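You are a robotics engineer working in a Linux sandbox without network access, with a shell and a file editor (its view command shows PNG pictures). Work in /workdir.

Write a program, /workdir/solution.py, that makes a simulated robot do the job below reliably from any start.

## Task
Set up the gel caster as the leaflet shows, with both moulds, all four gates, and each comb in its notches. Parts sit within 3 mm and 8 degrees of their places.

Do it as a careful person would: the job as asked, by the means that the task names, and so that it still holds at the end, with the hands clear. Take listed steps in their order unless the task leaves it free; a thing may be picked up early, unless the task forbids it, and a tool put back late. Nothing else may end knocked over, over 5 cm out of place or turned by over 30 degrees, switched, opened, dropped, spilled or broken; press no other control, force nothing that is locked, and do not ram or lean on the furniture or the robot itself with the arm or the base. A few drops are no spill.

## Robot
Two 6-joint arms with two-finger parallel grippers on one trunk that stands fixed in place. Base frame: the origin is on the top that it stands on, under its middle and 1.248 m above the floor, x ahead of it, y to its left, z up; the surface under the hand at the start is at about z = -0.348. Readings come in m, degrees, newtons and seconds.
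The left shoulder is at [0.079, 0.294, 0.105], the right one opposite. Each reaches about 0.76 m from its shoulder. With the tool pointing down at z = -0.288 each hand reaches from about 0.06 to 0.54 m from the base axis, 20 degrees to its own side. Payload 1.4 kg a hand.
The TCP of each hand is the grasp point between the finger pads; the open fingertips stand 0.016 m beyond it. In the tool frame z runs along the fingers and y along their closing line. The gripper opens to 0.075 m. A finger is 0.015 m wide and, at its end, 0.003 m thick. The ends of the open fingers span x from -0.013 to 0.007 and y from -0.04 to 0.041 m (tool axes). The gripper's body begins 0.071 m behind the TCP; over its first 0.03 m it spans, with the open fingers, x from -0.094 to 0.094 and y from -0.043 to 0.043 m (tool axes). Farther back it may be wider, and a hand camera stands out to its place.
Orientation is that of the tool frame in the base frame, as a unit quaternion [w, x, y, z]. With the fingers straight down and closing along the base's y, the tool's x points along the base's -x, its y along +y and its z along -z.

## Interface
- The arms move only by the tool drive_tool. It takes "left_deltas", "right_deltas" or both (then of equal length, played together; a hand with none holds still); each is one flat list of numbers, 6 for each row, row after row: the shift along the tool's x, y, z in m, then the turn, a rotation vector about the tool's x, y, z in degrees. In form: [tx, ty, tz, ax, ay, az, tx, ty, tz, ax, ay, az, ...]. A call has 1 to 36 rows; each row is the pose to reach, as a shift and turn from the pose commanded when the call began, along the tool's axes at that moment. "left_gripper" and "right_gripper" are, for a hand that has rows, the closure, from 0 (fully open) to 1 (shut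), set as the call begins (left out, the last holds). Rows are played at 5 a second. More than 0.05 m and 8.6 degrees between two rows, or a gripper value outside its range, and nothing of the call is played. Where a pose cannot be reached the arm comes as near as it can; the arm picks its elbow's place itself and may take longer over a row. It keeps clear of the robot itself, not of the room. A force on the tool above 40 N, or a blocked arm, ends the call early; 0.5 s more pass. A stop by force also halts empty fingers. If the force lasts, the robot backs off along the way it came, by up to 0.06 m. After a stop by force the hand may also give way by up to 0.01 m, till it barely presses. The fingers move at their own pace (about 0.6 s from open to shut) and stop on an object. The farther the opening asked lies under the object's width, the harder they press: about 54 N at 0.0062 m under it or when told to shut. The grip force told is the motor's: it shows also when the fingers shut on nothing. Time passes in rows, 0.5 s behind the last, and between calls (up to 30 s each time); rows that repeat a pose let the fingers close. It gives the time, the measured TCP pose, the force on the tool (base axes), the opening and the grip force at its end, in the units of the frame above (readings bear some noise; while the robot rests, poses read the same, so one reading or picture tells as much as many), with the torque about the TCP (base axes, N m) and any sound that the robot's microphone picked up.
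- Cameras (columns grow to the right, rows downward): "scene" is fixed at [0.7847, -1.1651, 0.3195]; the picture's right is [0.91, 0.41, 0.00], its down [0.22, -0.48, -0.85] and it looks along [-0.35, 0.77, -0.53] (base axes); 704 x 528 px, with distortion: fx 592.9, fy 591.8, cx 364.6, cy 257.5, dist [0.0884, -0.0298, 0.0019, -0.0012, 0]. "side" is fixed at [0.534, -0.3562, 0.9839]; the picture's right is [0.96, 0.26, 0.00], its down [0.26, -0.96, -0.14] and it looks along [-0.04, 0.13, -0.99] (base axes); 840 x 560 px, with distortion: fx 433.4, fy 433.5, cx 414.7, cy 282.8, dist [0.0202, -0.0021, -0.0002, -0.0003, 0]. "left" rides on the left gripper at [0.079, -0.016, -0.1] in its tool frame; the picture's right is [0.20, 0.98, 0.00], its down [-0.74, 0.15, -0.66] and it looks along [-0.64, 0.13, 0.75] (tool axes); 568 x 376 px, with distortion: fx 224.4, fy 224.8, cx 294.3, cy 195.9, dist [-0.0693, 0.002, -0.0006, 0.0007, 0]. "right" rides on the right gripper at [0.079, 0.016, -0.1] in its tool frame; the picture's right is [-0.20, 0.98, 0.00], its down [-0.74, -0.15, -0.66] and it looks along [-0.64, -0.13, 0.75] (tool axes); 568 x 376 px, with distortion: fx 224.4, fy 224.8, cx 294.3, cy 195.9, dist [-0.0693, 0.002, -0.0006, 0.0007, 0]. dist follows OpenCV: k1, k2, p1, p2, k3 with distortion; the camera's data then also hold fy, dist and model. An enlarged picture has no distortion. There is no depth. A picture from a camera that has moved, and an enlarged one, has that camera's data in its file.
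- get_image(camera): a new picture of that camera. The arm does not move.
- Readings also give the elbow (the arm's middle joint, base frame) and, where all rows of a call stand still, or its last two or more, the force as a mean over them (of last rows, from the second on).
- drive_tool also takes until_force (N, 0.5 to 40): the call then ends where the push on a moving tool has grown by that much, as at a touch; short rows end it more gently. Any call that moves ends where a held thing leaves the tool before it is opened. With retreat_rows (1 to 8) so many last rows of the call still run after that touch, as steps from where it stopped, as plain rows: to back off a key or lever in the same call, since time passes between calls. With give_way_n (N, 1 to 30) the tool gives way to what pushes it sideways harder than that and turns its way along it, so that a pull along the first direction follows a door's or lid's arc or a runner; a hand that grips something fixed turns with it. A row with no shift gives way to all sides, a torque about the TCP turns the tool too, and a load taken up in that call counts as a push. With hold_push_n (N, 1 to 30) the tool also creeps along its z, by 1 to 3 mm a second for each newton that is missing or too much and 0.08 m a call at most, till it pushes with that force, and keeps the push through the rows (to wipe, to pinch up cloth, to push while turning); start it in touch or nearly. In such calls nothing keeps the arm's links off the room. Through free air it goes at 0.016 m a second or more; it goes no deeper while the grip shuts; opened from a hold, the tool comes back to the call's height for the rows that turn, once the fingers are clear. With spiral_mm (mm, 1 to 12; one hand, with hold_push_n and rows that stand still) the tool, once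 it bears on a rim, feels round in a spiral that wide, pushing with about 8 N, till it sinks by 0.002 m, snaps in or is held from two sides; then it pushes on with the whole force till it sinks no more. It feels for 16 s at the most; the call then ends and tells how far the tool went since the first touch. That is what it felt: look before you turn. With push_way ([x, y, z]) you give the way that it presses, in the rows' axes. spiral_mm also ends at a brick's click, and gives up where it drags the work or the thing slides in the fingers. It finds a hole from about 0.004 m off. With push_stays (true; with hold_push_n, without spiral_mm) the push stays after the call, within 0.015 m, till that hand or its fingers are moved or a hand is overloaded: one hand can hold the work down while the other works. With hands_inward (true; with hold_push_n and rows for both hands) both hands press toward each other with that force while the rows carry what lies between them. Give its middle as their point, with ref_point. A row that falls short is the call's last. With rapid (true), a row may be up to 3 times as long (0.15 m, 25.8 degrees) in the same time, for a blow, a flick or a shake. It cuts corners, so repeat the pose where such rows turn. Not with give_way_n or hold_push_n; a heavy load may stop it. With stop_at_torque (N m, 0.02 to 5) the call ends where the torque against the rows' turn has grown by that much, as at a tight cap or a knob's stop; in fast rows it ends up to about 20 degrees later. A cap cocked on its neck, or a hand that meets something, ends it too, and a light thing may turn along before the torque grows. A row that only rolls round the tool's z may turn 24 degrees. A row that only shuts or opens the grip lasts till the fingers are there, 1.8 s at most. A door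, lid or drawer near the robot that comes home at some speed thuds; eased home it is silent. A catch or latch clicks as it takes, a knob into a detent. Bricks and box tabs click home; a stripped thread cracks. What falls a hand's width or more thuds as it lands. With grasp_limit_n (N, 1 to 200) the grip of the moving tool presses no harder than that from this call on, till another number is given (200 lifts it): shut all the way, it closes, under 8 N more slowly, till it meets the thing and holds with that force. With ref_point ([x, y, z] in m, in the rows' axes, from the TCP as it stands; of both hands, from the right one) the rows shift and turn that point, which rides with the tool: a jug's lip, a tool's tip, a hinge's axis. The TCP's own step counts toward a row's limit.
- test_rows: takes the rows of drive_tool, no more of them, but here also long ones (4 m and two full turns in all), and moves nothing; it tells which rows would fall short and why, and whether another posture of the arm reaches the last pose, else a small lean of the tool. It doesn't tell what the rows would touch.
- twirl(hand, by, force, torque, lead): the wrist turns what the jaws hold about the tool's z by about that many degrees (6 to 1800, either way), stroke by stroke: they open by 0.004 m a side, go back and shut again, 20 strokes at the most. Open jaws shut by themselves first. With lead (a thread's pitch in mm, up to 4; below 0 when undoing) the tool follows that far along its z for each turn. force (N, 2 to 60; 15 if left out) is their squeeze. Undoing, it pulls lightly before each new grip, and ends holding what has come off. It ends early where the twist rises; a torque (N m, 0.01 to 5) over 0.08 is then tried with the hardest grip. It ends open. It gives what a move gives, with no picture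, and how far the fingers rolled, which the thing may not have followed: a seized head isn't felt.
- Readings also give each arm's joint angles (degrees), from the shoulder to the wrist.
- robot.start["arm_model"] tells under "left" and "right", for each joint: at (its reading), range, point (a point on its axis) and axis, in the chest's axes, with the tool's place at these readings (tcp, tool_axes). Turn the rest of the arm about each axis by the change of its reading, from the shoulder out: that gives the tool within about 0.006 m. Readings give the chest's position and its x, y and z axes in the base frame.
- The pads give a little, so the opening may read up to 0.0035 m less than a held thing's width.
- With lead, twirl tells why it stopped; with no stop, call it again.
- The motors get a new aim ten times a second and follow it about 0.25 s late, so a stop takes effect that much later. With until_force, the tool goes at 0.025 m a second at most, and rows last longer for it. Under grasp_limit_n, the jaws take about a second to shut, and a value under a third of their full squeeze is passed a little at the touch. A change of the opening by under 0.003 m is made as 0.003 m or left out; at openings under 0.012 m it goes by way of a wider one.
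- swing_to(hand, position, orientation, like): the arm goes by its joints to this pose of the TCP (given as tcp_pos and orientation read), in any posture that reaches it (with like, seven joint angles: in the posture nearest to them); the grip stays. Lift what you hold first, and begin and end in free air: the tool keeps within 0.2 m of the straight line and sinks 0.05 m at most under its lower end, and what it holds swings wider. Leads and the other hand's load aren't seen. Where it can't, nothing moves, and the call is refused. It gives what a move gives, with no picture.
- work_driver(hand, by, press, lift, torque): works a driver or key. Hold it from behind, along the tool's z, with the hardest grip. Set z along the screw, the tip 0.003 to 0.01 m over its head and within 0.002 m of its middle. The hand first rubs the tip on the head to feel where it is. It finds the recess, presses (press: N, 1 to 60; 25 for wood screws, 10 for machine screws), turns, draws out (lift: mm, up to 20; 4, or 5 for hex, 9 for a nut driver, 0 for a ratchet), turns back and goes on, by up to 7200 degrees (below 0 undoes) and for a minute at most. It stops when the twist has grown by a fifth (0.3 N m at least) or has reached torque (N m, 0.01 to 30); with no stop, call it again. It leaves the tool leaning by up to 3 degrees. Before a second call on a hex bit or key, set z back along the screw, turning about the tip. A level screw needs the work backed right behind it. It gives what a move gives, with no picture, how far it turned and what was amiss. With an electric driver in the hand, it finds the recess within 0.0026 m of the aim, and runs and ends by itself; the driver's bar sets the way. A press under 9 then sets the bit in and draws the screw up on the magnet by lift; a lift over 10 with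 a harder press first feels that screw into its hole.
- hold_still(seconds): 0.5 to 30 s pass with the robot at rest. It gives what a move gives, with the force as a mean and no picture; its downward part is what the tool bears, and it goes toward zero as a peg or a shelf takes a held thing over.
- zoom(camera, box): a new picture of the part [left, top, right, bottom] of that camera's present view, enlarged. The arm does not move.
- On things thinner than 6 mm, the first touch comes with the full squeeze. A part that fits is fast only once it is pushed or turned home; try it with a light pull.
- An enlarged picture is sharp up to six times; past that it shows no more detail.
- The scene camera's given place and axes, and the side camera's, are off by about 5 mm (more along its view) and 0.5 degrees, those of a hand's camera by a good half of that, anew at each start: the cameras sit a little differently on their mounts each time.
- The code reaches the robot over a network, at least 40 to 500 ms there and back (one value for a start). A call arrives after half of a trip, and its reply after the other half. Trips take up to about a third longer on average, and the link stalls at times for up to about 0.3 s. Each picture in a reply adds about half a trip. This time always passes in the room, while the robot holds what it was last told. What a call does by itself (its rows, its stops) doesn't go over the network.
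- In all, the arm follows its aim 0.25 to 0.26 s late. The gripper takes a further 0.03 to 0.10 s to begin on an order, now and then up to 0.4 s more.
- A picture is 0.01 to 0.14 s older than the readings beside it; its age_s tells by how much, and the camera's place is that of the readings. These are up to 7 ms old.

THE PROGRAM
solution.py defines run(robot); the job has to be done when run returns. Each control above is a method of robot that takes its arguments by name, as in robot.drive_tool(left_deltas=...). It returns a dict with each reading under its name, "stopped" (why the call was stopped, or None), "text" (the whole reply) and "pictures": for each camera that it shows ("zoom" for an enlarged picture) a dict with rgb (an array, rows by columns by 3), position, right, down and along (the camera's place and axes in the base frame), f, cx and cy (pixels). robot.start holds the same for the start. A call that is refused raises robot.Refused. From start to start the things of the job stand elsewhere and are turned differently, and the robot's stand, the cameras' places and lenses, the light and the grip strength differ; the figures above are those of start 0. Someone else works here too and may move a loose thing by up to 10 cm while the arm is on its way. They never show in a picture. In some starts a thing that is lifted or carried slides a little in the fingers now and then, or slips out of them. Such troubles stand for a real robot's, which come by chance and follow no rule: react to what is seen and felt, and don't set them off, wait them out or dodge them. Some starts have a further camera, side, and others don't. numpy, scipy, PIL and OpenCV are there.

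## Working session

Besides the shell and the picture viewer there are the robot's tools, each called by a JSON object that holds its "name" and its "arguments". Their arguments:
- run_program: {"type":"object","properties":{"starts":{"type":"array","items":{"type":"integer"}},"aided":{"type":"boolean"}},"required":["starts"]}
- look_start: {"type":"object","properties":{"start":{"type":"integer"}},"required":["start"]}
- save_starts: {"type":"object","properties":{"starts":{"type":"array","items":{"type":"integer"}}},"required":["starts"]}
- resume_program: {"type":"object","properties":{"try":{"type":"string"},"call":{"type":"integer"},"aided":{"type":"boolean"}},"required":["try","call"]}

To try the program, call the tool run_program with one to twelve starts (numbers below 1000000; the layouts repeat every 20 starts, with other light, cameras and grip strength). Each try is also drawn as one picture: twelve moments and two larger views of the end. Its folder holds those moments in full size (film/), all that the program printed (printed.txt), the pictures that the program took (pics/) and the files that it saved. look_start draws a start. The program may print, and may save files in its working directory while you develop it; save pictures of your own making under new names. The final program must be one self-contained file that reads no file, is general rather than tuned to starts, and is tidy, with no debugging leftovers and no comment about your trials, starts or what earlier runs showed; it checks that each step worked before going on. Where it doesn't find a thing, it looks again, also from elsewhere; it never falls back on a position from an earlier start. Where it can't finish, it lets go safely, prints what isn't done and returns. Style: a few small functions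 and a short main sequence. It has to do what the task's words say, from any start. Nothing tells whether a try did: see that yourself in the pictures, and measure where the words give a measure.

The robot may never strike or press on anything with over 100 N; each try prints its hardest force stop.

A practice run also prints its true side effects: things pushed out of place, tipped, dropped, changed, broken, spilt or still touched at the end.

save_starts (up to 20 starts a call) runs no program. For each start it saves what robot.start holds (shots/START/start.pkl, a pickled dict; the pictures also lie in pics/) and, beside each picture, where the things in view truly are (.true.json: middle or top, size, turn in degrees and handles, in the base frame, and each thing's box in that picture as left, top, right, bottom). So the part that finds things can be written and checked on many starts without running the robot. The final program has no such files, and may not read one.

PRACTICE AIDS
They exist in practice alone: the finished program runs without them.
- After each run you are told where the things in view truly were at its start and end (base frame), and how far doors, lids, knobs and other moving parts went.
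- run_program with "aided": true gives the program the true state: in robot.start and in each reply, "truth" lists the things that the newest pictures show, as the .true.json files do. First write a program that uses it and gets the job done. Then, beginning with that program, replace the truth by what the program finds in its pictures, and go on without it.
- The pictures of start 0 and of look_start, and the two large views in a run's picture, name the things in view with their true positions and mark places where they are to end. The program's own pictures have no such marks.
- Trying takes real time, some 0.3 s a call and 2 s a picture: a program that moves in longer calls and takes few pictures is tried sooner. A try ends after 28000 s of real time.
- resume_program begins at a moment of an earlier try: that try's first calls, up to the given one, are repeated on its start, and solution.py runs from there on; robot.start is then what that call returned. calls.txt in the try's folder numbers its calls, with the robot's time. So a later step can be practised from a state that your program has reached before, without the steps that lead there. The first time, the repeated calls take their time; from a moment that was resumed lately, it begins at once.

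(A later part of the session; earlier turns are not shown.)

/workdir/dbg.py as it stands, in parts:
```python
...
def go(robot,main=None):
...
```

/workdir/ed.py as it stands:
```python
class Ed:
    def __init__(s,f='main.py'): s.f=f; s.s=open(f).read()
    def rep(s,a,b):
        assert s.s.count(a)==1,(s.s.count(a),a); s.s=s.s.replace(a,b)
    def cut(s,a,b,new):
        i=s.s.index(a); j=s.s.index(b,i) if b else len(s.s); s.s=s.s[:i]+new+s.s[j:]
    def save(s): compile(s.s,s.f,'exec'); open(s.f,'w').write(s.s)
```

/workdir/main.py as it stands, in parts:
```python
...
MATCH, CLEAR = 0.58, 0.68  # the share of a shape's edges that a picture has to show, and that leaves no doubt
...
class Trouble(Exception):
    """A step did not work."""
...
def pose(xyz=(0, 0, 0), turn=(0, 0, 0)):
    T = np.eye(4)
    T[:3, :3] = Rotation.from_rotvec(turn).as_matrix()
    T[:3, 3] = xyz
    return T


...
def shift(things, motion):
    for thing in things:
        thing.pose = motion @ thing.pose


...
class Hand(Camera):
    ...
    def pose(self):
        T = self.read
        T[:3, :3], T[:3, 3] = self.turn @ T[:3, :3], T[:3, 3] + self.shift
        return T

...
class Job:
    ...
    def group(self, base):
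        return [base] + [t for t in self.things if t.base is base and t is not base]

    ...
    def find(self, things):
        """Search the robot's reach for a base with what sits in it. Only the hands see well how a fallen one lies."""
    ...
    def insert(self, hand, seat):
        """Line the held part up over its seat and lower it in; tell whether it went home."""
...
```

{"name": "run_program", "arguments": {"starts": [220,224,226,228,234,239], "aided": true}}

```text
start 220: the program ran to its end; ended at 403 s after 215 calls; force stops 0; side effects: none; picture: runs/024_start220/film.png
truly, at the start (base frame, m): gel mould middle [0.353, -0.155, -0.329], turned 90.0 degrees; casting gate middle [0.409, -0.28, -0.316], turned 90.0 degrees; coarse comb middle [0.409, 0.36, -0.315], turned 90.0 degrees; casting gate middle [0.365, -0.28, -0.316], turned 90.0 degrees; fine comb middle [0.365, 0.36, -0.315], turned 90.0 degrees; gel mould middle [0.353, 0.235, -0.329], turned 90.0 degrees; casting gate middle [0.321, -0.28, -0.316], turned 90.0 degrees; fine comb middle [0.277, 0.36, -0.315], turned 90.0 degrees; casting gate middle [0.277, -0.28, -0.316], turned 90.0 degrees; coarse comb middle [0.321, 0.36, -0.315], turned 90.0 degrees; foil cap middle [0.035, -0.225, -0.182], turned -85.0 degrees
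truly, at the end (base frame, m): gel mould middle [0.353, -0.016, -0.315], turned 90.0 degrees; casting gate middle [0.409, -0.28, -0.316], turned 90.0 degrees; coarse comb middle [0.409, 0.36, -0.315], turned 90.0 degrees; casting gate middle [0.365, -0.28, -0.316], turned 90.0 degrees; fine comb middle [0.365, 0.36, -0.315], turned 90.0 degrees; gel mould middle [0.353, 0.096, -0.315], turned 90.0 degrees; casting gate middle [0.321, -0.28, -0.316], turned 90.0 degrees; fine comb middle [0.277, 0.36, -0.315], turned 90.0 degrees; casting gate middle [0.277, -0.28, -0.316], turned 90.0 degrees; coarse comb middle [0.321, 0.36, -0.315], turned 90.0 degrees; foil cap middle [0.035, -0.225, -0.182], turned -85.0 degrees; remote control middle [-0.02, -0.515, 0.01], turned -98.0 degrees; comb holder middle [0.343, 0.36, -0.328], turned 90.0 degrees; gate holder middle [0.343, -0.28, -0.334], turned 90.0 degrees
truly, parts that move: film box flap turns from 0 (shut) to 120 (open) degrees: 16 at the start, 16 to 16 on the way, 16 at the end
INJECT [-4.2 2.9 -0.6] 50 call 45
 A6 sc 0.70 [-9.6 5.5 31.0 0.8 29.3 -5.6] true-est [7.1 2.1 0.2 -4.2] tilt 29
INJECT [-56.1 12.8 3.2] 72 call 67
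 A7 sc 0.66 [5.1 0.9 32.4 2.6 -57.6 3.6] true-est [-13.6 -22.1 5.7 -3.6] tilt 56
 A8 sc 0.75 [12.5 3.1 25.0 0.0 -54.6 0.8] true-est [11.0 -2.2 -18.8 -0.8] tilt 56
INJECT [3.1 7.2 0.4] 50 call 148
 A11 sc 0.69 [12.8 2.3 30.0 1.8 -22.7 -3.6] true-est [17.4 -4.8 -10.3 -0.4] tilt 24
INJECT [8.3 3.5 5.2] 50 call 172
 A12 sc 0.69 [7.5 3.5 36.1 1.9 -23.1 -1.0] true-est [14.4 -4.9 -15.9 -1.0] tilt 25
Stopped: test over.
Not in place: gate, gate, gate, gate, coarse comb, fine comb, fine comb, coarse comb
notes ['uncalibrated right', '#50 find mould', '#72 find mould', '#100 find caster', '#153 find mould', '#177 find mould']
looks 54 min score 0.46 median 0.74 real 771 cpu 171

start 224: the program ran to its end; ended at 323 s after 193 calls; force stops 0; side effects: none; picture: runs/024_start224/film.png
truly, at the start (base frame, m): gel mould middle [0.297, 0.105, 0.019], turned -90.0 degrees; casting gate middle [0.241, 0.23, 0.032], turned -90.0 degrees; coarse comb middle [0.241, -0.41, 0.033], turned -90.0 degrees; casting gate middle [0.285, 0.23, 0.032], turned -90.0 degrees; fine comb middle [0.285, -0.41, 0.033], turned -90.0 degrees; gel mould middle [0.297, -0.285, 0.019], turned -90.0 degrees; casting gate middle [0.329, 0.23, 0.032], turned -90.0 degrees; fine comb middle [0.373, -0.41, 0.033], turned -90.0 degrees; casting gate middle [0.373, 0.23, 0.032], turned -90.0 degrees; coarse comb middle [0.329, -0.41, 0.033], turned -90.0 degrees; gate holder middle [0.307, 0.23, 0.014], turned -90.0 degrees; comb holder middle [0.307, -0.41, 0.02], turned -90.0 degrees; gel caster middle [0.288, -0.09, 0.023], turned -90.0 degrees; gel kit tray middle [0.307, -0.09, 0.006], turned -90.0 degrees; leaflet middle [0.26, 0.607, 0.133], turned -68.0 degrees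; foil cap middle [0.615, 0.175, 0.166], turned 95.0 degrees
truly, at the end (base frame, m): gel mould middle [0.297, -0.034, 0.033], turned -90.0 degrees; casting gate middle [0.241, 0.23, 0.032], turned -90.0 degrees; coarse comb middle [0.241, -0.41, 0.033], turned -90.0 degrees; casting gate middle [0.285, 0.23, 0.032], turned -90.0 degrees; fine comb middle [0.285, -0.41, 0.033], turned -90.0 degrees; gel mould middle [0.297, -0.146, 0.033], turned -90.0 degrees; casting gate middle [0.329, 0.23, 0.032], turned -90.0 degrees; fine comb middle [0.373, -0.41, 0.033], turned -90.0 degrees; casting gate middle [0.373, 0.23, 0.032], turned -90.0 degrees; coarse comb middle [0.329, -0.41, 0.033], turned -90.0 degrees; comb holder middle [0.307, -0.41, 0.02], turned -90.0 degrees; gate holder middle [0.307, 0.23, 0.014], turned -90.0 degrees; foil cap middle [0.615, 0.175, 0.166], turned 95.0 degrees; conical flask middle [0.615, 0.175, 0.088], turned 95.0 degrees; gel caster middle [0.288, -0.09, 0.023], turned -90.0 degrees; gel kit tray middle [0.307, -0.09, 0.006], turned -90.0 degrees
INJECT [-0.6 -6.2 -4.2] 50 call 56
 A6 sc 0.76 [6.3 2.6 27.8 1.0 -22.8 -2.7] true-est [0.9 1.5 -6.7 0.7] tilt 24
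INJECT [-1.1 0.5 -1.7] 50 call 79
 A7 sc 0.76 [8.9 6.4 32.4 1.2 -23.2 -0.1] true-est [6.0 4.7 -13.9 -0.9] tilt 24
INJECT [22.6 16.1 2.9] 72 call 132
 A8 sc 0.75 [5.3 10.5 28.0 -17.0 1.8 3.3] true-est [8.6 2.8 -3.5 0.7] tilt 17
INJECT [41.7 -24.9 2.7] 72 call 153
 A9 sc 0.75 [12.0 1.5 24.5 0.8 -47.0 2.9] true-est [-0.4 0.6 -12.6 -0.0] tilt 48
Stopped: test over.
Not in place: gate, gate, gate, gate, coarse comb, fine comb, fine comb, coarse comb
notes ['#38 stopped in row 5 (left hand): the held thing left the tool; the commanded pose is now the ', '#61 find mould', '#84 find mould', '#137 find mould', '#158 find mould']
looks 47 min score 0.40 median 0.75 real 616 cpu 143

start 226: the program ran to its end; ended at 357 s after 188 calls; force stops 0; side effects: none; picture: runs/024_start226/film.png
truly, at the start (base frame, m): gel mould middle [0.353, -0.255, -0.329], turned 90.0 degrees; casting gate middle [0.409, -0.38, -0.316], turned 90.0 degrees; coarse comb middle [0.409, 0.26, -0.315], turned 90.0 degrees; casting gate middle [0.365, -0.38, -0.316], turned 90.0 degrees; fine comb middle [0.365, 0.26, -0.315], turned 90.0 degrees; gel mould middle [0.353, 0.135, -0.329], turned 90.0 degrees; casting gate middle [0.321, -0.38, -0.316], turned 90.0 degrees; fine comb middle [0.277, 0.26, -0.315], turned 90.0 degrees; casting gate middle [0.277, -0.38, -0.316], turned 90.0 degrees; coarse comb middle [0.321, 0.26, -0.315], turned 90.0 degrees; foil cap middle [0.035, -0.325, -0.182], turned -85.0 degrees
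truly, at the end (base frame, m): gel mould middle [0.353, -0.116, -0.315], turned 90.0 degrees; casting gate middle [0.409, -0.38, -0.316], turned 90.0 degrees; coarse comb middle [0.409, 0.26, -0.315], turned 90.0 degrees; casting gate middle [0.365, -0.38, -0.316], turned 90.0 degrees; fine comb middle [0.365, 0.26, -0.315], turned 90.0 degrees; gel mould middle [0.353, -0.004, -0.315], turned 90.0 degrees; casting gate middle [0.321, -0.38, -0.316], turned 90.0 degrees; fine comb middle [0.277, 0.26, -0.315], turned 90.0 degrees; casting gate middle [0.277, -0.38, -0.316], turned 90.0 degrees; coarse comb middle [0.321, 0.26, -0.315], turned 90.0 degrees; foil cap middle [0.035, -0.325, -0.182], turned -85.0 degrees; remote control middle [-0.02, -0.615, 0.01], turned -98.0 degrees; comb holder middle [0.343, 0.26, -0.328], turned 90.0 degrees; gate holder middle [0.343, -0.38, -0.334], turned 90.0 degrees
truly, parts that move: film box flap turns from 0 (shut) to 120 (open) degrees: 16 at the start, 16 to 16 on the way, 16 at the end
INJECT [15.5 -14.9 -2.9] 50 call 44
 A6 sc 0.77 [-9.2 8.4 30.3 -16.8 6.9 -0.3] true-est [0.8 -1.6 -3.9 -5.7] tilt 18
INJECT [18.8 -7.4 1.9] 50 call 68
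 A7 sc 0.75 [-1.4 11.0 43.7 -1.1 -1.2 -3.5] true-est [-2.7 -1.4 -7.4 -4.5] tilt 0
INJECT [-6.4 4.5 -3.9] 50 call 123
 A8 sc 0.72 [-5.2 -0.4 28.9 -1.6 24.9 -1.0] true-est [-0.1 2.1 -2.5 -1.0] tilt 25
INJECT [14.8 11.0 -0.0] 50 call 149
 A9 sc 0.72 [12.1 -3.2 25.1 -0.5 -29.0 0.7] true-est [-0.7 2.2 0.4 -0.7] tilt 28
Stopped: test over.
Not in place: gate, gate, gate, gate, coarse comb, fine comb, fine comb, coarse comb
notes ['#49 find mould', '#73 find mould', '#128 find mould', '#154 find mould']
looks 47 min score 0.34 median 0.77 real 637 cpu 139

start 228: the program ran to its end; ended at 316 s after 185 calls; force stops 0; side effects: none; picture: runs/024_start228/film.png
truly, at the start (base frame, m): gel mould middle [0.403, -0.205, -0.329], turned 90.0 degrees; casting gate middle [0.459, -0.33, -0.316], turned 90.0 degrees; coarse comb middle [0.459, 0.31, -0.315], turned 90.0 degrees; casting gate middle [0.415, -0.33, -0.316], turned 90.0 degrees; fine comb middle [0.415, 0.31, -0.315], turned 90.0 degrees; gel mould middle [0.403, 0.185, -0.329], turned 90.0 degrees; casting gate middle [0.371, -0.33, -0.316], turned 90.0 degrees; fine comb middle [0.327, 0.31, -0.315], turned 90.0 degrees; casting gate middle [0.327, -0.33, -0.316], turned 90.0 degrees; coarse comb middle [0.371, 0.31, -0.315], turned 90.0 degrees; foil cap middle [0.085, -0.275, -0.182], turned -85.0 degrees; film box flap middle [0.006, 0.182, -0.211], turned to 16.0 degrees (shut 0.0, open 120.0)
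truly, at the end (base frame, m): gel mould middle [0.404, -0.065, -0.315], turned 90.0 degrees; casting gate middle [0.459, -0.33, -0.316], turned 90.0 degrees; coarse comb middle [0.459, 0.31, -0.315], turned 90.0 degrees; casting gate middle [0.415, -0.33, -0.316], turned 90.0 degrees; fine comb middle [0.415, 0.31, -0.315], turned 90.0 degrees; gel mould middle [0.404, 0.046, -0.315], turned 90.0 degrees; casting gate middle [0.371, -0.33, -0.316], turned 90.0 degrees; fine comb middle [0.327, 0.31, -0.315], turned 90.0 degrees; casting gate middle [0.327, -0.33, -0.316], turned 90.0 degrees; coarse comb middle [0.371, 0.31, -0.315], turned 90.0 degrees; foil cap middle [0.085, -0.275, -0.182], turned -85.0 degrees; remote control middle [0.03, -0.565, 0.01], turned -98.0 degrees; comb holder middle [0.393, 0.31, -0.328], turned 90.0 degrees; gate holder middle [0.393, -0.33, -0.334], turned 90.0 degrees
truly, parts that move: film box flap turns from 0 (shut) to 120 (open) degrees: 16 at the start, 16 to 16 on the way, 16 at the end; spray bottle trigger turns from 0 (shut) to 22 (open) degrees: -0 at the start, -0 to -0 on the way, -0 at the end; rear unit fourth drawer slides from 0 (shut) to 300 (open) mm: 0 at the start, 0 to 0 on the way, 0 at the end
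INJECT [5.5 -0.1 -0.7] 50 call 44
 A6 sc 0.74 [9.9 6.8 31.6 0.9 -27.1 -0.4] true-est [-12.7 -4.6 1.7 -2.6] tilt 26
INJECT [13.4 -2.7 -4.1] 50 call 67
 A7 sc 0.73 [13.0 4.2 32.2 5.5 -19.7 0.5] true-est [-14.4 -6.1 -1.3 -2.5] tilt 19
INJECT [68.9 -4.0 -1.0] 72 call 121
 A8 sc 0.71 [0.4 -2.2 8.5 -0.8 14.4 -1.9] true-est [0.5 0.1 -2.3 -2.1] tilt 15
INJECT [3.0 -2.4 4.6] 50 call 145
 A9 sc 0.71 [8.2 7.8 31.4 1.0 -24.3 -3.4] true-est [-3.0 -2.0 -4.6 -2.5] tilt 24
Stopped: test over.
Not in place: gate, gate, gate, gate, coarse comb, fine comb, fine comb, coarse comb
notes ['#50 find mould', '#72 find mould', '#127 find mould', '#150 find mould']
looks 44 min score 0.30 median 0.75 real 598 cpu 136

start 234: the program ran to its end; ended at 403 s after 185 calls; force stops 1, the hardest at 42 N; side effects: none; picture: runs/024_start234/film.png
truly, at the start (base frame, m): gel mould middle [0.353, -0.105, -0.329], turned 90.0 degrees; casting gate middle [0.409, -0.23, -0.316], turned 90.0 degrees; coarse comb middle [0.409, 0.41, -0.315], turned 90.0 degrees; casting gate middle [0.365, -0.23, -0.316], turned 90.0 degrees; fine comb middle [0.365, 0.41, -0.315], turned 90.0 degrees; gel mould middle [0.353, 0.285, -0.329], turned 90.0 degrees; casting gate middle [0.321, -0.23, -0.316], turned 90.0 degrees; fine comb middle [0.277, 0.41, -0.315], turned 90.0 degrees; casting gate middle [0.277, -0.23, -0.316], turned 90.0 degrees; coarse comb middle [0.321, 0.41, -0.315], turned 90.0 degrees; foil cap middle [0.035, -0.175, -0.182], turned -85.0 degrees
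truly, at the end (base frame, m): gel mould middle [0.354, 0.035, -0.315], turned 90.0 degrees; casting gate middle [0.409, -0.23, -0.316], turned 90.0 degrees; coarse comb middle [0.409, 0.407, -0.315], turned 90.0 degrees; casting gate middle [0.365, -0.23, -0.316], turned 90.0 degrees; fine comb middle [0.365, 0.409, -0.315], turned 90.0 degrees; gel mould middle [0.367, 0.251, -0.315], turned 154.0 degrees; casting gate middle [0.321, -0.23, -0.316], turned 90.0 degrees; fine comb middle [0.277, 0.41, -0.315], turned 90.0 degrees; casting gate middle [0.277, -0.23, -0.316], turned 90.0 degrees; coarse comb middle [0.321, 0.409, -0.315], turned 90.0 degrees; foil cap middle [0.035, -0.175, -0.182], turned -85.0 degrees; remote control middle [-0.02, -0.465, 0.01], turned -98.0 degrees; comb holder middle [0.343, 0.409, -0.328], turned 90.0 degrees; gate holder middle [0.343, -0.23, -0.334], turned 90.0 degrees
truly, parts that move: film box flap turns from 0 (shut) to 120 (open) degrees: 16 at the start, 16 to 16 on the way, 16 at the end
INJECT [5.7 4.4 1.7] 50 call 44
 A6 sc 0.70 [-7.1 4.2 31.7 3.0 22.4 -1.7] true-est [-5.0 -4.8 -7.3 1.7] tilt 23
INJECT [1.2 -12.7 -2.4] 50 call 67
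 A7 sc 0.70 [-0.0 1.3 26.1 0.9 -30.0 7.9] true-est [2.5 5.2 0.3 1.9] tilt 29
INJECT [4.1 -25.9 6.0] 50 call 139
 A9 sc 0.79 [-3.2 9.0 30.7 -18.2 0.6 2.5] true-est [14.1 -2.7 -2.2 2.5] tilt 18
INJECT [47.8 -9.4 1.4] 72 call 162
 A10 sc 0.47 [17.9 -16.3 5.0 -9.8 48.9 -10.3] true-est [-40.6 24.9 -16.2 70.8] tilt 90
 A11 sc 0.43 [1.5 1.7 44.3 -37.1 3.5 -1.5] true-est [-3.8 -6.1 -39.8 -12.9] tilt 90
 A12 sc 0.70 [6.1 -18.7 5.9 0.3 72.2 -28.6] true-est [-20.7 10.3 5.3 67.1] tilt 90
 A13 sc 0.61 [22.8 -7.6 -11.0 -7.5 46.7 -6.1] true-est [-52.2 16.8 -8.2 66.2] tilt 90
 A14 sc 0.48 [-22.2 -21.4 18.0 35.0 1.8 4.0] true-est [48.6 21.6 -16.9 57.9] tilt 90
 A15 sc 0.72 [-23.3 1.5 3.6 -7.0 84.0 -17.5] true-est [-26.9 11.5 5.2 60.8] tilt 90
Stopped: no hand reaches a mould and its place.
Not in place: mould, gate, gate, gate, gate, coarse comb, fine comb, fine comb, coarse comb
notes ['#49 find mould', '#72 find mould', '#116 find mould', '#144 find mould', '#167 find mould', '#176 stopped in row 6 (left hand): the force on the tool passed its limit at 42 N (the readings', '#177 find mould', '#178 stops so far: 1, the hardest at 42 N', '#179 stops so far: 1, the hardest at 42 N', '#185 stops so far: 1, the hardest at 42 N']
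looks 38 min score 0.26 median 0.76 real 711 cpu 191

start 239: the program ran to its end; ended at 317 s after 179 calls; force stops 0; side effects: none; picture: runs/024_start239/film.png
truly, at the start (base frame, m): gel mould middle [0.297, 0.205, 0.019], turned -90.0 degrees; casting gate middle [0.241, 0.33, 0.032], turned -90.0 degrees; coarse comb middle [0.241, -0.31, 0.033], turned -90.0 degrees; casting gate middle [0.285, 0.33, 0.032], turned -90.0 degrees; fine comb middle [0.285, -0.31, 0.033], turned -90.0 degrees; gel mould middle [0.297, -0.185, 0.019], turned -90.0 degrees; casting gate middle [0.329, 0.33, 0.032], turned -90.0 degrees; fine comb middle [0.373, -0.31, 0.033], turned -90.0 degrees; casting gate middle [0.373, 0.33, 0.032], turned -90.0 degrees; coarse comb middle [0.329, -0.31, 0.033], turned -90.0 degrees; comb holder middle [0.307, -0.31, 0.02], turned -90.0 degrees; gate holder middle [0.307, 0.33, 0.014], turned -90.0 degrees; foil cap middle [0.615, 0.275, 0.166], turned 95.0 degrees; gel caster middle [0.288, 0.01, 0.023], turned -90.0 degrees; gel kit tray middle [0.307, 0.01, 0.006], turned -90.0 degrees; conical flask middle [0.615, 0.275, 0.088], turned 95.0 degrees
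truly, at the end (base frame, m): gel mould middle [0.297, 0.066, 0.033], turned -90.0 degrees; casting gate middle [0.241, 0.33, 0.032], turned -90.0 degrees; coarse comb middle [0.241, -0.31, 0.033], turned -90.0 degrees; casting gate middle [0.285, 0.33, 0.032], turned -90.0 degrees; fine comb middle [0.285, -0.31, 0.033], turned -90.0 degrees; gel mould middle [0.297, -0.045, 0.033], turned -90.0 degrees; casting gate middle [0.329, 0.33, 0.032], turned -90.0 degrees; fine comb middle [0.373, -0.31, 0.033], turned -90.0 degrees; casting gate middle [0.373, 0.33, 0.032], turned -90.0 degrees; coarse comb middle [0.329, -0.31, 0.033], turned -90.0 degrees; comb holder middle [0.307, -0.31, 0.02], turned -90.0 degrees; gate holder middle [0.307, 0.33, 0.014], turned -90.0 degrees; foil cap middle [0.615, 0.275, 0.166], turned 95.0 degrees; conical flask middle [0.615, 0.275, 0.088], turned 95.0 degrees; gel caster middle [0.288, 0.01, 0.023], turned -90.0 degrees; gel kit tray middle [0.307, 0.01, 0.006], turned -90.0 degrees
truly, parts that move: film box flap turns from 0 (shut) to 120 (open) degrees: 16 at the start, 16 to 16 on the way, 16 at the end
INJECT [26.1 16.8 0.8] 72 call 40
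 A6 sc 0.74 [4.9 3.9 29.1 -16.6 -0.2 -1.2] true-est [-5.8 -0.2 -0.1 -0.8] tilt 17
INJECT [-0.0 -12.7 -1.8] 50 call 62
 A7 sc 0.72 [-8.8 3.9 27.6 3.1 23.3 1.9] true-est [-5.8 -2.1 -2.3 -0.9] tilt 24
INJECT [-10.1 8.5 2.1] 50 call 115
 A8 sc 0.72 [6.9 3.7 29.6 -1.5 -27.2 2.0] true-est [-4.5 4.1 1.9 -0.0] tilt 27
INJECT [-39.6 24.8 -1.7] 72 call 137
 A9 sc 0.74 [-11.8 5.7 27.4 -16.5 5.8 -6.6] true-est [-5.7 -3.8 0.2 -1.4] tilt 18
Stopped: test over.
Not in place: gate, gate, gate, gate, coarse comb, fine comb, fine comb, coarse comb
notes ['#45 find mould', '#67 find mould', '#120 find mould', '#136 right hand out of reach, approached as far as the arm can: row 7 (row 7: joint 4 at its en', '#142 find mould', '#143 right hand out of reach, approached as far as the arm can: row 3 (row 3: joint 4 at its en']
looks 43 min score 0.31 median 0.73 real 605 cpu 139
```

```bash
cd /workdir && cat > e42.py <<'E'
from ed import Ed
e=Ed()
e.rep('''MATCH, CLEAR = 0.58, 0.68  # the share of a shape's edges that a picture has to show, and that leaves no doubt''',
'''MATCH, GOOD, CLEAR = 0.58, 0.65, 0.68  # shares of a shape's edges in a picture: enough, good, beyond doubt''')
e.rep('found = score > (0.65 if','found = score > (GOOD if')
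e.rep('''and take its pose if the edges leave no doubt."""''','''and take its pose if the edges match well."""''')
e.rep('''        shift([part], motion)
        return score > CLEAR''','''        shift([part], motion)
        return score > GOOD''')
e.rep('''        self.find(self.group(base))
''','''        self.find(self.group(base))
        if base.pose[2, 2] < 0.5:
            raise Trouble(f"a {base.kind} lies on its side")
''')
e.save()
E
python3 e42.py; cp main.py main_v7.py; cat > solution.py <<'E'
import sys; sys.path.insert(0,'/workdir')
import dbg
def run(robot): dbg.go(robot)
E
du -sh runs; df -h /workdir | tail -1
```

```text
3.0G	runs
/dev/vda        252G  4.5G   77G   6% /
```

{"name": "run_program", "arguments": {"starts": [307,314,319,322,326,328,331,333,335,337,338,344]}}

```text
start 307: the program ran to its end; ended at 579 s after 354 calls; force stops 0; side effects: none; picture: runs/025_start307/film.png
truly, at the start (base frame, m): gel mould middle [0.353, -0.155, -0.329], turned 90.0 degrees; casting gate middle [0.409, -0.28, -0.316], turned 90.0 degrees; coarse comb middle [0.409, 0.36, -0.315], turned 90.0 degrees; casting gate middle [0.365, -0.28, -0.316], turned 90.0 degrees; fine comb middle [0.365, 0.36, -0.315], turned 90.0 degrees; gel mould middle [0.353, 0.235, -0.329], turned 90.0 degrees; casting gate middle [0.321, -0.28, -0.316], turned 90.0 degrees; fine comb middle [0.277, 0.36, -0.315], turned 90.0 degrees; casting gate middle [0.277, -0.28, -0.316], turned 90.0 degrees; coarse comb middle [0.321, 0.36, -0.315], turned 90.0 degrees; foil cap middle [0.035, -0.225, -0.182], turned -85.0 degrees
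truly, at the end (base frame, m): gel mould middle [0.353, -0.016, -0.315], turned 90.0 degrees; casting gate middle [0.407, -0.016, -0.31], turned 90.0 degrees; coarse comb middle [0.353, 0.096, -0.302], turned 90.0 degrees; casting gate middle [0.299, -0.016, -0.31], turned 90.0 degrees; fine comb middle [0.321, 0.097, -0.302], turned 90.0 degrees; gel mould middle [0.354, 0.096, -0.315], turned 90.0 degrees; casting gate middle [0.3, 0.096, -0.31], turned 90.0 degrees; fine comb middle [0.353, -0.015, -0.302], turned 90.0 degrees; casting gate middle [0.407, 0.097, -0.31], turned 90.0 degrees; coarse comb middle [0.321, -0.017, -0.302], turned 90.0 degrees; foil cap middle [0.035, -0.225, -0.182], turned -85.0 degrees; remote control middle [-0.02, -0.515, 0.01], turned -98.0 degrees; comb holder middle [0.345, 0.36, -0.328], turned 91.0 degrees; gate holder middle [0.343, -0.28, -0.334], turned 89.0 degrees
truly, parts that move: film box flap turns from 0 (shut) to 120 (open) degrees: 16 at the start, 16 to 16 on the way, 16 at the end; rear unit fourth drawer slides from 0 (shut) to 300 (open) mm: 0 at the start, 0 to 0 on the way, 0 at the end
The gel caster is set up.
notes ['refined caster 0.68>0.73']
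looks 122 min score 0.69 median 0.74 real 1154 cpu 159

start 314: the program ran to its end; ended at 659 s after 353 calls; force stops 0; side effects: none; picture: runs/025_start314/film.png
truly, at the start (base frame, m): gel mould middle [0.353, -0.105, -0.329], turned 90.0 degrees; casting gate middle [0.409, -0.23, -0.316], turned 90.0 degrees; coarse comb middle [0.409, 0.41, -0.315], turned 90.0 degrees; casting gate middle [0.365, -0.23, -0.316], turned 90.0 degrees; fine comb middle [0.365, 0.41, -0.315], turned 90.0 degrees; gel mould middle [0.353, 0.285, -0.329], turned 90.0 degrees; casting gate middle [0.321, -0.23, -0.316], turned 90.0 degrees; fine comb middle [0.277, 0.41, -0.315], turned 90.0 degrees; casting gate middle [0.277, -0.23, -0.316], turned 90.0 degrees; coarse comb middle [0.321, 0.41, -0.315], turned 90.0 degrees
truly, at the end (base frame, m): gel mould middle [0.354, 0.034, -0.315], turned 90.0 degrees; casting gate middle [0.3, 0.034, -0.31], turned 90.0 degrees; coarse comb middle [0.322, 0.035, -0.302], turned 90.0 degrees; casting gate middle [0.407, 0.034, -0.31], turned 90.0 degrees; fine comb middle [0.354, 0.034, -0.302], turned 90.0 degrees; gel mould middle [0.353, 0.145, -0.315], turned 90.0 degrees; casting gate middle [0.3, 0.146, -0.31], turned 90.0 degrees; fine comb middle [0.321, 0.145, -0.302], turned 90.0 degrees; casting gate middle [0.407, 0.146, -0.31], turned 90.0 degrees; coarse comb middle [0.353, 0.146, -0.302], turned 90.0 degrees; remote control middle [-0.02, -0.465, 0.01], turned -98.0 degrees; comb holder middle [0.343, 0.41, -0.328], turned 90.0 degrees; gate holder middle [0.345, -0.231, -0.334], turned 90.0 degrees
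truly, parts that move: film box flap turns from 0 (shut) to 120 (open) degrees: 16 at the start, 16 to 16 on the way, 16 at the end; rear unit fourth drawer slides from 0 (shut) to 300 (open) mm: 0 at the start, 0 to 0 on the way, 0 at the end
The gel caster is set up.
notes ['refined caster 0.66>0.71']
looks 120 min score 0.66 median 0.74 real 1272 cpu 163

start 319: the program ran to its end; ended at 563 s after 365 calls; force stops 0; side effects: none; picture: runs/025_start319/film.png
truly, at the start (base frame, m): gel mould middle [0.297, 0.205, 0.019], turned -90.0 degrees; casting gate middle [0.241, 0.33, 0.032], turned -90.0 degrees; coarse comb middle [0.241, -0.31, 0.033], turned -90.0 degrees; casting gate middle [0.285, 0.33, 0.032], turned -90.0 degrees; fine comb middle [0.285, -0.31, 0.033], turned -90.0 degrees; gel mould middle [0.297, -0.185, 0.019], turned -90.0 degrees; casting gate middle [0.329, 0.33, 0.032], turned -90.0 degrees; fine comb middle [0.373, -0.31, 0.033], turned -90.0 degrees; casting gate middle [0.373, 0.33, 0.032], turned -90.0 degrees; coarse comb middle [0.329, -0.31, 0.033], turned -90.0 degrees; comb holder middle [0.307, -0.31, 0.02], turned -90.0 degrees; gate holder middle [0.307, 0.33, 0.014], turned -90.0 degrees; foil cap middle [0.615, 0.275, 0.166], turned 95.0 degrees; gel caster middle [0.288, 0.01, 0.023], turned -90.0 degrees; gel kit tray middle [0.307, 0.01, 0.006], turned -90.0 degrees; conical flask middle [0.615, 0.275, 0.088], turned 95.0 degrees
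truly, at the end (base frame, m): gel mould middle [0.298, 0.066, 0.033], turned -90.0 degrees; casting gate middle [0.244, 0.067, 0.038], turned -90.0 degrees; coarse comb middle [0.297, -0.047, 0.046], turned -91.0 degrees; casting gate middle [0.35, 0.067, 0.038], turned -90.0 degrees; fine comb middle [0.329, -0.046, 0.046], turned -90.0 degrees; gel mould middle [0.297, -0.046, 0.033], turned -90.0 degrees; casting gate middle [0.244, -0.045, 0.038], turned -90.0 degrees; fine comb middle [0.298, 0.067, 0.046], turned -90.0 degrees; casting gate middle [0.35, -0.047, 0.038], turned -90.0 degrees; coarse comb middle [0.33, 0.066, 0.046], turned -90.0 degrees; comb holder middle [0.309, -0.31, 0.02], turned -90.0 degrees; gate holder middle [0.311, 0.33, 0.014], turned -90.0 degrees; foil cap middle [0.615, 0.275, 0.166], turned 95.0 degrees; conical flask middle [0.615, 0.275, 0.088], turned 95.0 degrees; gel caster middle [0.288, 0.01, 0.023], turned -90.0 degrees; gel kit tray middle [0.307, 0.01, 0.006], turned -90.0 degrees
truly, parts that move: rear unit fourth drawer slides from 0 (shut) to 300 (open) mm: 0 at the start, 0 to 0 on the way, 0 at the end
The gel caster is set up.
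notes []
looks 125 min score 0.71 median 0.76 real 1213 cpu 168

start 322: the program ran to its end; ended at 794 s after 423 calls; force stops 0; side effects: none; picture: runs/025_start322/film.png
truly, at the start (base frame, m): gel mould middle [0.353, -0.105, -0.329], turned 90.0 degrees; casting gate middle [0.409, -0.23, -0.316], turned 90.0 degrees; coarse comb middle [0.409, 0.41, -0.315], turned 90.0 degrees; casting gate middle [0.365, -0.23, -0.316], turned 90.0 degrees; fine comb middle [0.365, 0.41, -0.315], turned 90.0 degrees; gel mould middle [0.353, 0.285, -0.329], turned 90.0 degrees; casting gate middle [0.321, -0.23, -0.316], turned 90.0 degrees; fine comb middle [0.277, 0.41, -0.315], turned 90.0 degrees; casting gate middle [0.277, -0.23, -0.316], turned 90.0 degrees; coarse comb middle [0.321, 0.41, -0.315], turned 90.0 degrees; foil cap middle [0.035, -0.175, -0.182], turned -85.0 degrees
truly, at the end (base frame, m): gel mould middle [0.353, 0.035, -0.315], turned 90.0 degrees; casting gate middle [0.407, 0.147, -0.31], turned 90.0 degrees; coarse comb middle [0.322, 0.035, -0.302], turned 90.0 degrees; casting gate middle [0.407, 0.033, -0.31], turned 90.0 degrees; fine comb middle [0.354, 0.036, -0.302], turned 90.0 degrees; gel mould middle [0.354, 0.146, -0.315], turned 90.0 degrees; casting gate middle [0.3, 0.033, -0.31], turned 90.0 degrees; fine comb middle [0.322, 0.148, -0.302], turned 90.0 degrees; casting gate middle [0.3, 0.147, -0.31], turned 90.0 degrees; coarse comb middle [0.354, 0.147, -0.302], turned 90.0 degrees; foil cap middle [0.035, -0.175, -0.182], turned -85.0 degrees; remote control middle [-0.02, -0.465, 0.01], turned -98.0 degrees; comb holder middle [0.342, 0.41, -0.328], turned 90.0 degrees; gate holder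 middle [0.345, -0.23, -0.334], turned 90.0 degrees
truly, parts that move: film box flap turns from 0 (shut) to 120 (open) degrees: 16 at the start, 16 to 16 on the way, 16 at the end
The gel caster is set up.
notes ['#180 jam gate', '#340 jam fine comb', 'refined caster 0.67>0.72']
looks 151 min score 0.69 median 0.74 real 1405 cpu 176

start 326: the program ran to its end; ended at 582 s after 348 calls; force stops 0; side effects: none; picture: runs/025_start326/film.png
truly, at the start (base frame, m): gel mould middle [0.353, -0.255, -0.329], turned 90.0 degrees; casting gate middle [0.409, -0.38, -0.316], turned 90.0 degrees; coarse comb middle [0.409, 0.26, -0.315], turned 90.0 degrees; casting gate middle [0.365, -0.38, -0.316], turned 90.0 degrees; fine comb middle [0.365, 0.26, -0.315], turned 90.0 degrees; gel mould middle [0.353, 0.135, -0.329], turned 90.0 degrees; casting gate middle [0.321, -0.38, -0.316], turned 90.0 degrees; fine comb middle [0.277, 0.26, -0.315], turned 90.0 degrees; casting gate middle [0.277, -0.38, -0.316], turned 90.0 degrees; coarse comb middle [0.321, 0.26, -0.315], turned 90.0 degrees; foil cap middle [0.035, -0.325, -0.182], turned -85.0 degrees
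truly, at the end (base frame, m): gel mould middle [0.353, -0.117, -0.315], turned 90.0 degrees; casting gate middle [0.406, -0.117, -0.31], turned 90.0 degrees; coarse comb middle [0.353, -0.004, -0.302], turned 90.0 degrees; casting gate middle [0.407, -0.004, -0.31], turned 90.0 degrees; fine comb middle [0.321, -0.005, -0.302], turned 90.0 degrees; gel mould middle [0.353, -0.005, -0.315], turned 90.0 degrees; casting gate middle [0.299, -0.005, -0.31], turned 90.0 degrees; fine comb middle [0.353, -0.117, -0.302], turned 90.0 degrees; casting gate middle [0.299, -0.117, -0.31], turned 90.0 degrees; coarse comb middle [0.321, -0.117, -0.302], turned 90.0 degrees; foil cap middle [0.035, -0.325, -0.182], turned -85.0 degrees; remote control middle [-0.02, -0.615, 0.01], turned -98.0 degrees; gate holder middle [0.342, -0.38, -0.334], turned 90.0 degrees; comb holder middle [0.342, 0.26, -0.328], turned 90.0 degrees
truly, parts that move: film box flap turns from 0 (shut) to 120 (open) degrees: 16 at the start, 16 to 16 on the way, 16 at the end
The gel caster is set up.
notes []
looks 120 min score 0.68 median 0.76 real 1164 cpu 159

start 328: the program ran to its end; ended at 607 s after 356 calls; force stops 0; side effects: none; picture: runs/025_start328/film.png
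truly, at the start (base frame, m): gel mould middle [0.403, -0.205, -0.329], turned 90.0 degrees; casting gate middle [0.459, -0.33, -0.316], turned 90.0 degrees; coarse comb middle [0.459, 0.31, -0.315], turned 90.0 degrees; casting gate middle [0.415, -0.33, -0.316], turned 90.0 degrees; fine comb middle [0.415, 0.31, -0.315], turned 90.0 degrees; gel mould middle [0.403, 0.185, -0.329], turned 90.0 degrees; casting gate middle [0.371, -0.33, -0.316], turned 90.0 degrees; fine comb middle [0.327, 0.31, -0.315], turned 90.0 degrees; casting gate middle [0.327, -0.33, -0.316], turned 90.0 degrees; coarse comb middle [0.371, 0.31, -0.315], turned 90.0 degrees; foil cap middle [0.085, -0.275, -0.182], turned -85.0 degrees; film box flap middle [0.006, 0.182, -0.211], turned to 16.0 degrees (shut 0.0, open 120.0)
truly, at the end (base frame, m): gel mould middle [0.403, -0.066, -0.315], turned 90.0 degrees; casting gate middle [0.457, -0.066, -0.31], turned 90.0 degrees; coarse comb middle [0.403, 0.046, -0.302], turned 90.0 degrees; casting gate middle [0.349, -0.066, -0.31], turned 90.0 degrees; fine comb middle [0.371, 0.047, -0.302], turned 90.0 degrees; gel mould middle [0.403, 0.046, -0.315], turned 90.0 degrees; casting gate middle [0.349, 0.046, -0.31], turned 90.0 degrees; fine comb middle [0.403, -0.066, -0.302], turned 90.0 degrees; casting gate middle [0.457, 0.046, -0.31], turned 90.0 degrees; coarse comb middle [0.372, -0.066, -0.302], turned 90.0 degrees; foil cap middle [0.085, -0.275, -0.182], turned -85.0 degrees; remote control middle [0.03, -0.565, 0.01], turned -98.0 degrees; comb holder middle [0.393, 0.31, -0.328], turned 91.0 degrees; gate holder middle [0.395, -0.33, -0.334], turned 90.0 degrees
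truly, parts that move: film box flap turns from 0 (shut) to 120 (open) degrees: 16 at the start, 16 to 16 on the way, 16 at the end
The gel caster is set up.
notes []
looks 124 min score 0.69 median 0.76 real 1197 cpu 159

start 331: the program ran to its end; ended at 705 s after 386 calls; force stops 0; side effects: none; picture: runs/025_start331/film.png
truly, at the start (base frame, m): gel mould middle [0.403, -0.155, -0.329], turned 90.0 degrees; casting gate middle [0.459, -0.28, -0.316], turned 90.0 degrees; coarse comb middle [0.459, 0.36, -0.315], turned 90.0 degrees; casting gate middle [0.415, -0.28, -0.316], turned 90.0 degrees; fine comb middle [0.415, 0.36, -0.315], turned 90.0 degrees; gel mould middle [0.403, 0.235, -0.329], turned 90.0 degrees; casting gate middle [0.371, -0.28, -0.316], turned 90.0 degrees; fine comb middle [0.327, 0.36, -0.315], turned 90.0 degrees; casting gate middle [0.327, -0.28, -0.316], turned 90.0 degrees; coarse comb middle [0.371, 0.36, -0.315], turned 90.0 degrees; foil cap middle [0.085, -0.225, -0.182], turned -85.0 degrees
truly, at the end (base frame, m): gel mould middle [0.403, -0.016, -0.315], turned 90.0 degrees; casting gate middle [0.349, -0.016, -0.31], turned 90.0 degrees; coarse comb middle [0.403, 0.096, -0.302], turned 90.0 degrees; casting gate middle [0.457, 0.095, -0.31], turned 90.0 degrees; fine comb middle [0.371, 0.096, -0.302], turned 90.0 degrees; gel mould middle [0.403, 0.096, -0.315], turned 90.0 degrees; casting gate middle [0.457, -0.016, -0.31], turned 90.0 degrees; fine comb middle [0.403, -0.016, -0.302], turned 90.0 degrees; casting gate middle [0.349, 0.096, -0.31], turned 90.0 degrees; coarse comb middle [0.372, -0.015, -0.302], turned 90.0 degrees; foil cap middle [0.085, -0.225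, -0.182], turned -85.0 degrees; remote control middle [0.03, -0.515, 0.01], turned -98.0 degrees; comb holder middle [0.394, 0.36, -0.328], turned 90.0 degrees; gate holder middle [0.395, -0.281, -0.334], turned 90.0 degrees
truly, parts that move: film box flap turns from 0 (shut) to 120 (open) degrees: 16 at the start, 16 to 16 on the way, 16 at the end
The gel caster is set up.
notes []
looks 134 min score 0.67 median 0.74 real 1317 cpu 167

start 333: the program ran to its end; ended at 598 s after 353 calls; force stops 0; side effects: none; picture: runs/025_start333/film.png
truly, at the start (base frame, m): gel mould middle [0.353, -0.155, -0.329], turned 90.0 degrees; casting gate middle [0.409, -0.28, -0.316], turned 90.0 degrees; coarse comb middle [0.409, 0.36, -0.315], turned 90.0 degrees; casting gate middle [0.365, -0.28, -0.316], turned 90.0 degrees; fine comb middle [0.365, 0.36, -0.315], turned 90.0 degrees; gel mould middle [0.353, 0.235, -0.329], turned 90.0 degrees; casting gate middle [0.321, -0.28, -0.316], turned 90.0 degrees; fine comb middle [0.277, 0.36, -0.315], turned 90.0 degrees; casting gate middle [0.277, -0.28, -0.316], turned 90.0 degrees; coarse comb middle [0.321, 0.36, -0.315], turned 90.0 degrees; foil cap middle [0.035, -0.225, -0.182], turned -85.0 degrees
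truly, at the end (base frame, m): gel mould middle [0.354, -0.016, -0.315], turned 90.0 degrees; casting gate middle [0.406, -0.015, -0.31], turned 90.0 degrees; coarse comb middle [0.354, 0.096, -0.302], turned 90.0 degrees; casting gate middle [0.3, -0.016, -0.31], turned 90.0 degrees; fine comb middle [0.353, -0.015, -0.302], turned 90.0 degrees; gel mould middle [0.354, 0.096, -0.315], turned 90.0 degrees; casting gate middle [0.3, 0.097, -0.31], turned 90.0 degrees; fine comb middle [0.322, 0.096, -0.302], turned 90.0 degrees; casting gate middle [0.407, 0.097, -0.31], turned 90.0 degrees; coarse comb middle [0.322, -0.016, -0.302], turned 90.0 degrees; foil cap middle [0.035, -0.225, -0.182], turned -85.0 degrees; remote control middle [-0.02, -0.515, 0.01], turned -98.0 degrees; comb holder middle [0.344, 0.36, -0.328], turned 91.0 degrees; gate holder middle [0.345, -0.28, -0.334], turned 90.0 degrees
truly, parts that move: film box flap turns from 0 (shut) to 120 (open) degrees: 16 at the start, 16 to 16 on the way, 16 at the end
The gel caster is set up.
notes []
looks 122 min score 0.68 median 0.76 real 1180 cpu 161

start 335: the program ran to its end; ended at 630 s after 384 calls; force stops 0; side effects: none; picture: runs/025_start335/film.png
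truly, at the start (base frame, m): gel mould middle [0.353, -0.155, -0.329], turned 90.0 degrees; casting gate middle [0.409, -0.28, -0.316], turned 90.0 degrees; coarse comb middle [0.409, 0.36, -0.315], turned 90.0 degrees; casting gate middle [0.365, -0.28, -0.316], turned 90.0 degrees; fine comb middle [0.365, 0.36, -0.315], turned 90.0 degrees; gel mould middle [0.353, 0.235, -0.329], turned 90.0 degrees; casting gate middle [0.321, -0.28, -0.316], turned 90.0 degrees; fine comb middle [0.277, 0.36, -0.315], turned 90.0 degrees; casting gate middle [0.277, -0.28, -0.316], turned 90.0 degrees; coarse comb middle [0.321, 0.36, -0.315], turned 90.0 degrees; foil cap middle [0.035, -0.225, -0.182], turned -85.0 degrees
truly, at the end (base frame, m): gel mould middle [0.353, -0.016, -0.315], turned 90.0 degrees; casting gate middle [0.407, -0.017, -0.31], turned 90.0 degrees; coarse comb middle [0.353, 0.095, -0.302], turned 90.0 degrees; casting gate middle [0.299, -0.017, -0.31], turned 90.0 degrees; fine comb middle [0.354, -0.017, -0.302], turned 90.0 degrees; gel mould middle [0.354, 0.096, -0.315], turned 90.0 degrees; casting gate middle [0.299, 0.096, -0.31], turned 90.0 degrees; fine comb middle [0.321, 0.097, -0.302], turned 91.0 degrees; casting gate middle [0.407, 0.097, -0.31], turned 90.0 degrees; coarse comb middle [0.322, -0.015, -0.302], turned 90.0 degrees; foil cap middle [0.035, -0.225, -0.182], turned -85.0 degrees; remote control middle [-0.02, -0.515, 0.01], turned -98.0 degrees; comb holder middle [0.342, 0.36, -0.328], turned 90.0 degrees; gate holder middle [0.348, -0.281, -0.334], turned 91.0 degrees
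truly, parts that move: film box flap turns from 0 (shut) to 120 (open) degrees: 16 at the start, 16 to 16 on the way, 16 at the end
 A6 sc 0.71 [6.0 1.8 31.7 -1.5 -25.8 -1.0]
The gel caster is set up.
notes ['#73 stopped in row 7 (left hand): the held thing left the tool; the commanded pose is now the ', '#78 find mould', '#264 jam fine comb', 'refined caster 0.67>0.77']
looks 132 min score 0.53 median 0.75 real 1262 cpu 189

start 337: the program ran to its end; ended at 630 s after 358 calls; force stops 0; side effects: none; picture: runs/025_start337/film.png
truly, at the start (base frame, m): gel mould middle [0.353, -0.155, -0.329], turned 90.0 degrees; casting gate middle [0.409, -0.28, -0.316], turned 90.0 degrees; coarse comb middle [0.409, 0.36, -0.315], turned 90.0 degrees; casting gate middle [0.365, -0.28, -0.316], turned 90.0 degrees; fine comb middle [0.365, 0.36, -0.315], turned 90.0 degrees; gel mould middle [0.353, 0.235, -0.329], turned 90.0 degrees; casting gate middle [0.321, -0.28, -0.316], turned 90.0 degrees; fine comb middle [0.277, 0.36, -0.315], turned 90.0 degrees; casting gate middle [0.277, -0.28, -0.316], turned 90.0 degrees; coarse comb middle [0.321, 0.36, -0.315], turned 90.0 degrees; foil cap middle [0.035, -0.225, -0.182], turned -85.0 degrees
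truly, at the end (base frame, m): gel mould middle [0.353, -0.016, -0.315], turned 90.0 degrees; casting gate middle [0.406, -0.016, -0.31], turned 90.0 degrees; coarse comb middle [0.353, 0.095, -0.302], turned 90.0 degrees; casting gate middle [0.3, -0.016, -0.31], turned 90.0 degrees; fine comb middle [0.354, -0.016, -0.302], turned 90.0 degrees; gel mould middle [0.353, 0.096, -0.315], turned 90.0 degrees; casting gate middle [0.299, 0.096, -0.31], turned 90.0 degrees; fine comb middle [0.32, 0.097, -0.302], turned 90.0 degrees; casting gate middle [0.407, 0.097, -0.31], turned 90.0 degrees; coarse comb middle [0.321, -0.016, -0.302], turned 90.0 degrees; foil cap middle [0.035, -0.225, -0.182], turned -85.0 degrees; remote control middle [-0.02, -0.515, 0.01], turned -98.0 degrees; comb holder middle [0.343, 0.36, -0.328], turned 91.0 degrees; gate holder middle [0.343, -0.28, -0.334], turned 90.0 degrees
truly, parts that move: film box flap turns from 0 (shut) to 120 (open) degrees: 16 at the start, 16 to 16 on the way, 16 at the end; rear unit fourth drawer slides from 0 (shut) to 300 (open) mm: 0 at the start, 0 to 0 on the way, 0 at the end
The gel caster is set up.
notes ['#46 jam mould']
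looks 124 min score 0.67 median 0.74 real 1235 cpu 160

start 338: the program ran to its end; ended at 601 s after 352 calls; force stops 0; side effects: none; picture: runs/025_start338/film.png
truly, at the start (base frame, m): gel mould middle [0.353, -0.155, -0.329], turned 90.0 degrees; casting gate middle [0.409, -0.28, -0.316], turned 90.0 degrees; coarse comb middle [0.409, 0.36, -0.315], turned 90.0 degrees; casting gate middle [0.365, -0.28, -0.316], turned 90.0 degrees; fine comb middle [0.365, 0.36, -0.315], turned 90.0 degrees; gel mould middle [0.353, 0.235, -0.329], turned 90.0 degrees; casting gate middle [0.321, -0.28, -0.316], turned 90.0 degrees; fine comb middle [0.277, 0.36, -0.315], turned 90.0 degrees; casting gate middle [0.277, -0.28, -0.316], turned 90.0 degrees; coarse comb middle [0.321, 0.36, -0.315], turned 90.0 degrees; foil cap middle [0.035, -0.225, -0.182], turned -85.0 degrees
truly, at the end (base frame, m): gel mould middle [0.353, -0.016, -0.315], turned 90.0 degrees; casting gate middle [0.407, -0.016, -0.31], turned 90.0 degrees; coarse comb middle [0.354, 0.095, -0.302], turned 90.0 degrees; casting gate middle [0.299, -0.017, -0.31], turned 90.0 degrees; fine comb middle [0.321, 0.097, -0.302], turned 90.0 degrees; gel mould middle [0.353, 0.096, -0.315], turned 90.0 degrees; casting gate middle [0.3, 0.097, -0.31], turned 90.0 degrees; fine comb middle [0.353, -0.015, -0.302], turned 90.0 degrees; casting gate middle [0.407, 0.096, -0.31], turned 90.0 degrees; coarse comb middle [0.321, -0.015, -0.302], turned 90.0 degrees; foil cap middle [0.035, -0.225, -0.182], turned -85.0 degrees; remote control middle [-0.02, -0.515, 0.01], turned -98.0 degrees; gate holder middle [0.342, -0.28, -0.334], turned 90.0 degrees; comb holder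 middle [0.342, 0.36, -0.328], turned 90.0 degrees
truly, parts that move: film box flap turns from 0 (shut) to 120 (open) degrees: 16 at the start, 16 to 16 on the way, 16 at the end; rear unit fourth drawer slides from 0 (shut) to 300 (open) mm: 0 at the start, 0 to 0 on the way, 0 at the end
The gel caster is set up.
notes []
looks 121 min score 0.68 median 0.76 real 1207 cpu 156

start 344: the program ran to its end; ended at 841 s after 468 calls; force stops 0; side effects: none; picture: runs/025_start344/film.png
truly, at the start (base frame, m): gel mould middle [0.297, 0.105, 0.019], turned -90.0 degrees; casting gate middle [0.241, 0.23, 0.032], turned -90.0 degrees; coarse comb middle [0.241, -0.41, 0.033], turned -90.0 degrees; casting gate middle [0.285, 0.23, 0.032], turned -90.0 degrees; fine comb middle [0.285, -0.41, 0.033], turned -90.0 degrees; gel mould middle [0.297, -0.285, 0.019], turned -90.0 degrees; casting gate middle [0.329, 0.23, 0.032], turned -90.0 degrees; fine comb middle [0.373, -0.41, 0.033], turned -90.0 degrees; casting gate middle [0.373, 0.23, 0.032], turned -90.0 degrees; coarse comb middle [0.329, -0.41, 0.033], turned -90.0 degrees; gate holder middle [0.307, 0.23, 0.014], turned -90.0 degrees; comb holder middle [0.307, -0.41, 0.02], turned -90.0 degrees; gel caster middle [0.288, -0.09, 0.023], turned -90.0 degrees; gel kit tray middle [0.307, -0.09, 0.006], turned -90.0 degrees; leaflet middle [0.26, 0.607, 0.133], turned -68.0 degrees; foil cap middle [0.615, 0.175, 0.166], turned 95.0 degrees
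truly, at the end (base frame, m): gel mould middle [0.297, -0.033, 0.033], turned -90.0 degrees; casting gate middle [0.243, -0.033, 0.038], turned -90.0 degrees; coarse comb middle [0.329, -0.033, 0.046], turned -90.0 degrees; casting gate middle [0.243, -0.145, 0.038], turned -90.0 degrees; fine comb middle [0.329, -0.146, 0.046], turned -90.0 degrees; gel mould middle [0.297, -0.145, 0.033], turned -90.0 degrees; casting gate middle [0.35, -0.147, 0.038], turned -90.0 degrees; fine comb middle [0.297, -0.034, 0.046], turned -90.0 degrees; casting gate middle [0.35, -0.033, 0.038], turned -90.0 degrees; coarse comb middle [0.297, -0.146, 0.046], turned -90.0 degrees; comb holder middle [0.31, -0.41, 0.02], turned -90.0 degrees; gate holder middle [0.312, 0.23, 0.014], turned -90.0 degrees; foil cap middle [0.615, 0.175, 0.166], turned 95.0 degrees; conical flask middle [0.615, 0.175, 0.088], turned 95.0 degrees; gel caster middle [0.288, -0.09, 0.023], turned -90.0 degrees; gel kit tray middle [0.307, -0.09, 0.006], turned -90.0 degrees
truly, parts that move: film box flap turns from 0 (shut) to 120 (open) degrees: 16 at the start, 16 to 16 on the way, 16 at the end; rear unit fourth drawer slides from 0 (shut) to 300 (open) mm: 0 at the start, 0 to 0 on the way, 0 at the end
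The gel caster is set up.
notes ['#81 jam mould', '#84 right hand out of reach, approached as far as the arm can: row 5 (row 5: joint 4 at its en', '#86 right hand out of reach, approached as far as the arm can: row 1 (row 1: joint 4 at its en', '#88 right hand out of reach, approached as far as the arm can: row 1 (row 1: joint 4 at its en', '#94 right hand out of reach, approached as far as the arm can: row 1 (row 1: joint 4 at its en', '#107 right hand out of reach, approached as far as the arm can: row 2 (row 2: joint 4 at its en', '#108 right hand out of reach, approached as far as the arm can: row 1 (row 1: joint 4 at its en', '#109 right hand out of reach, approached as far as the arm can: row 1 (row 1: joint 4 at its en', '#262 jam gate', 'refined caster 0.68>0.75', 'refined caster 0.68>0.74', '#362 jam fine comb']
looks 167 min score 0.66 median 0.73 real 1539 cpu 226
```

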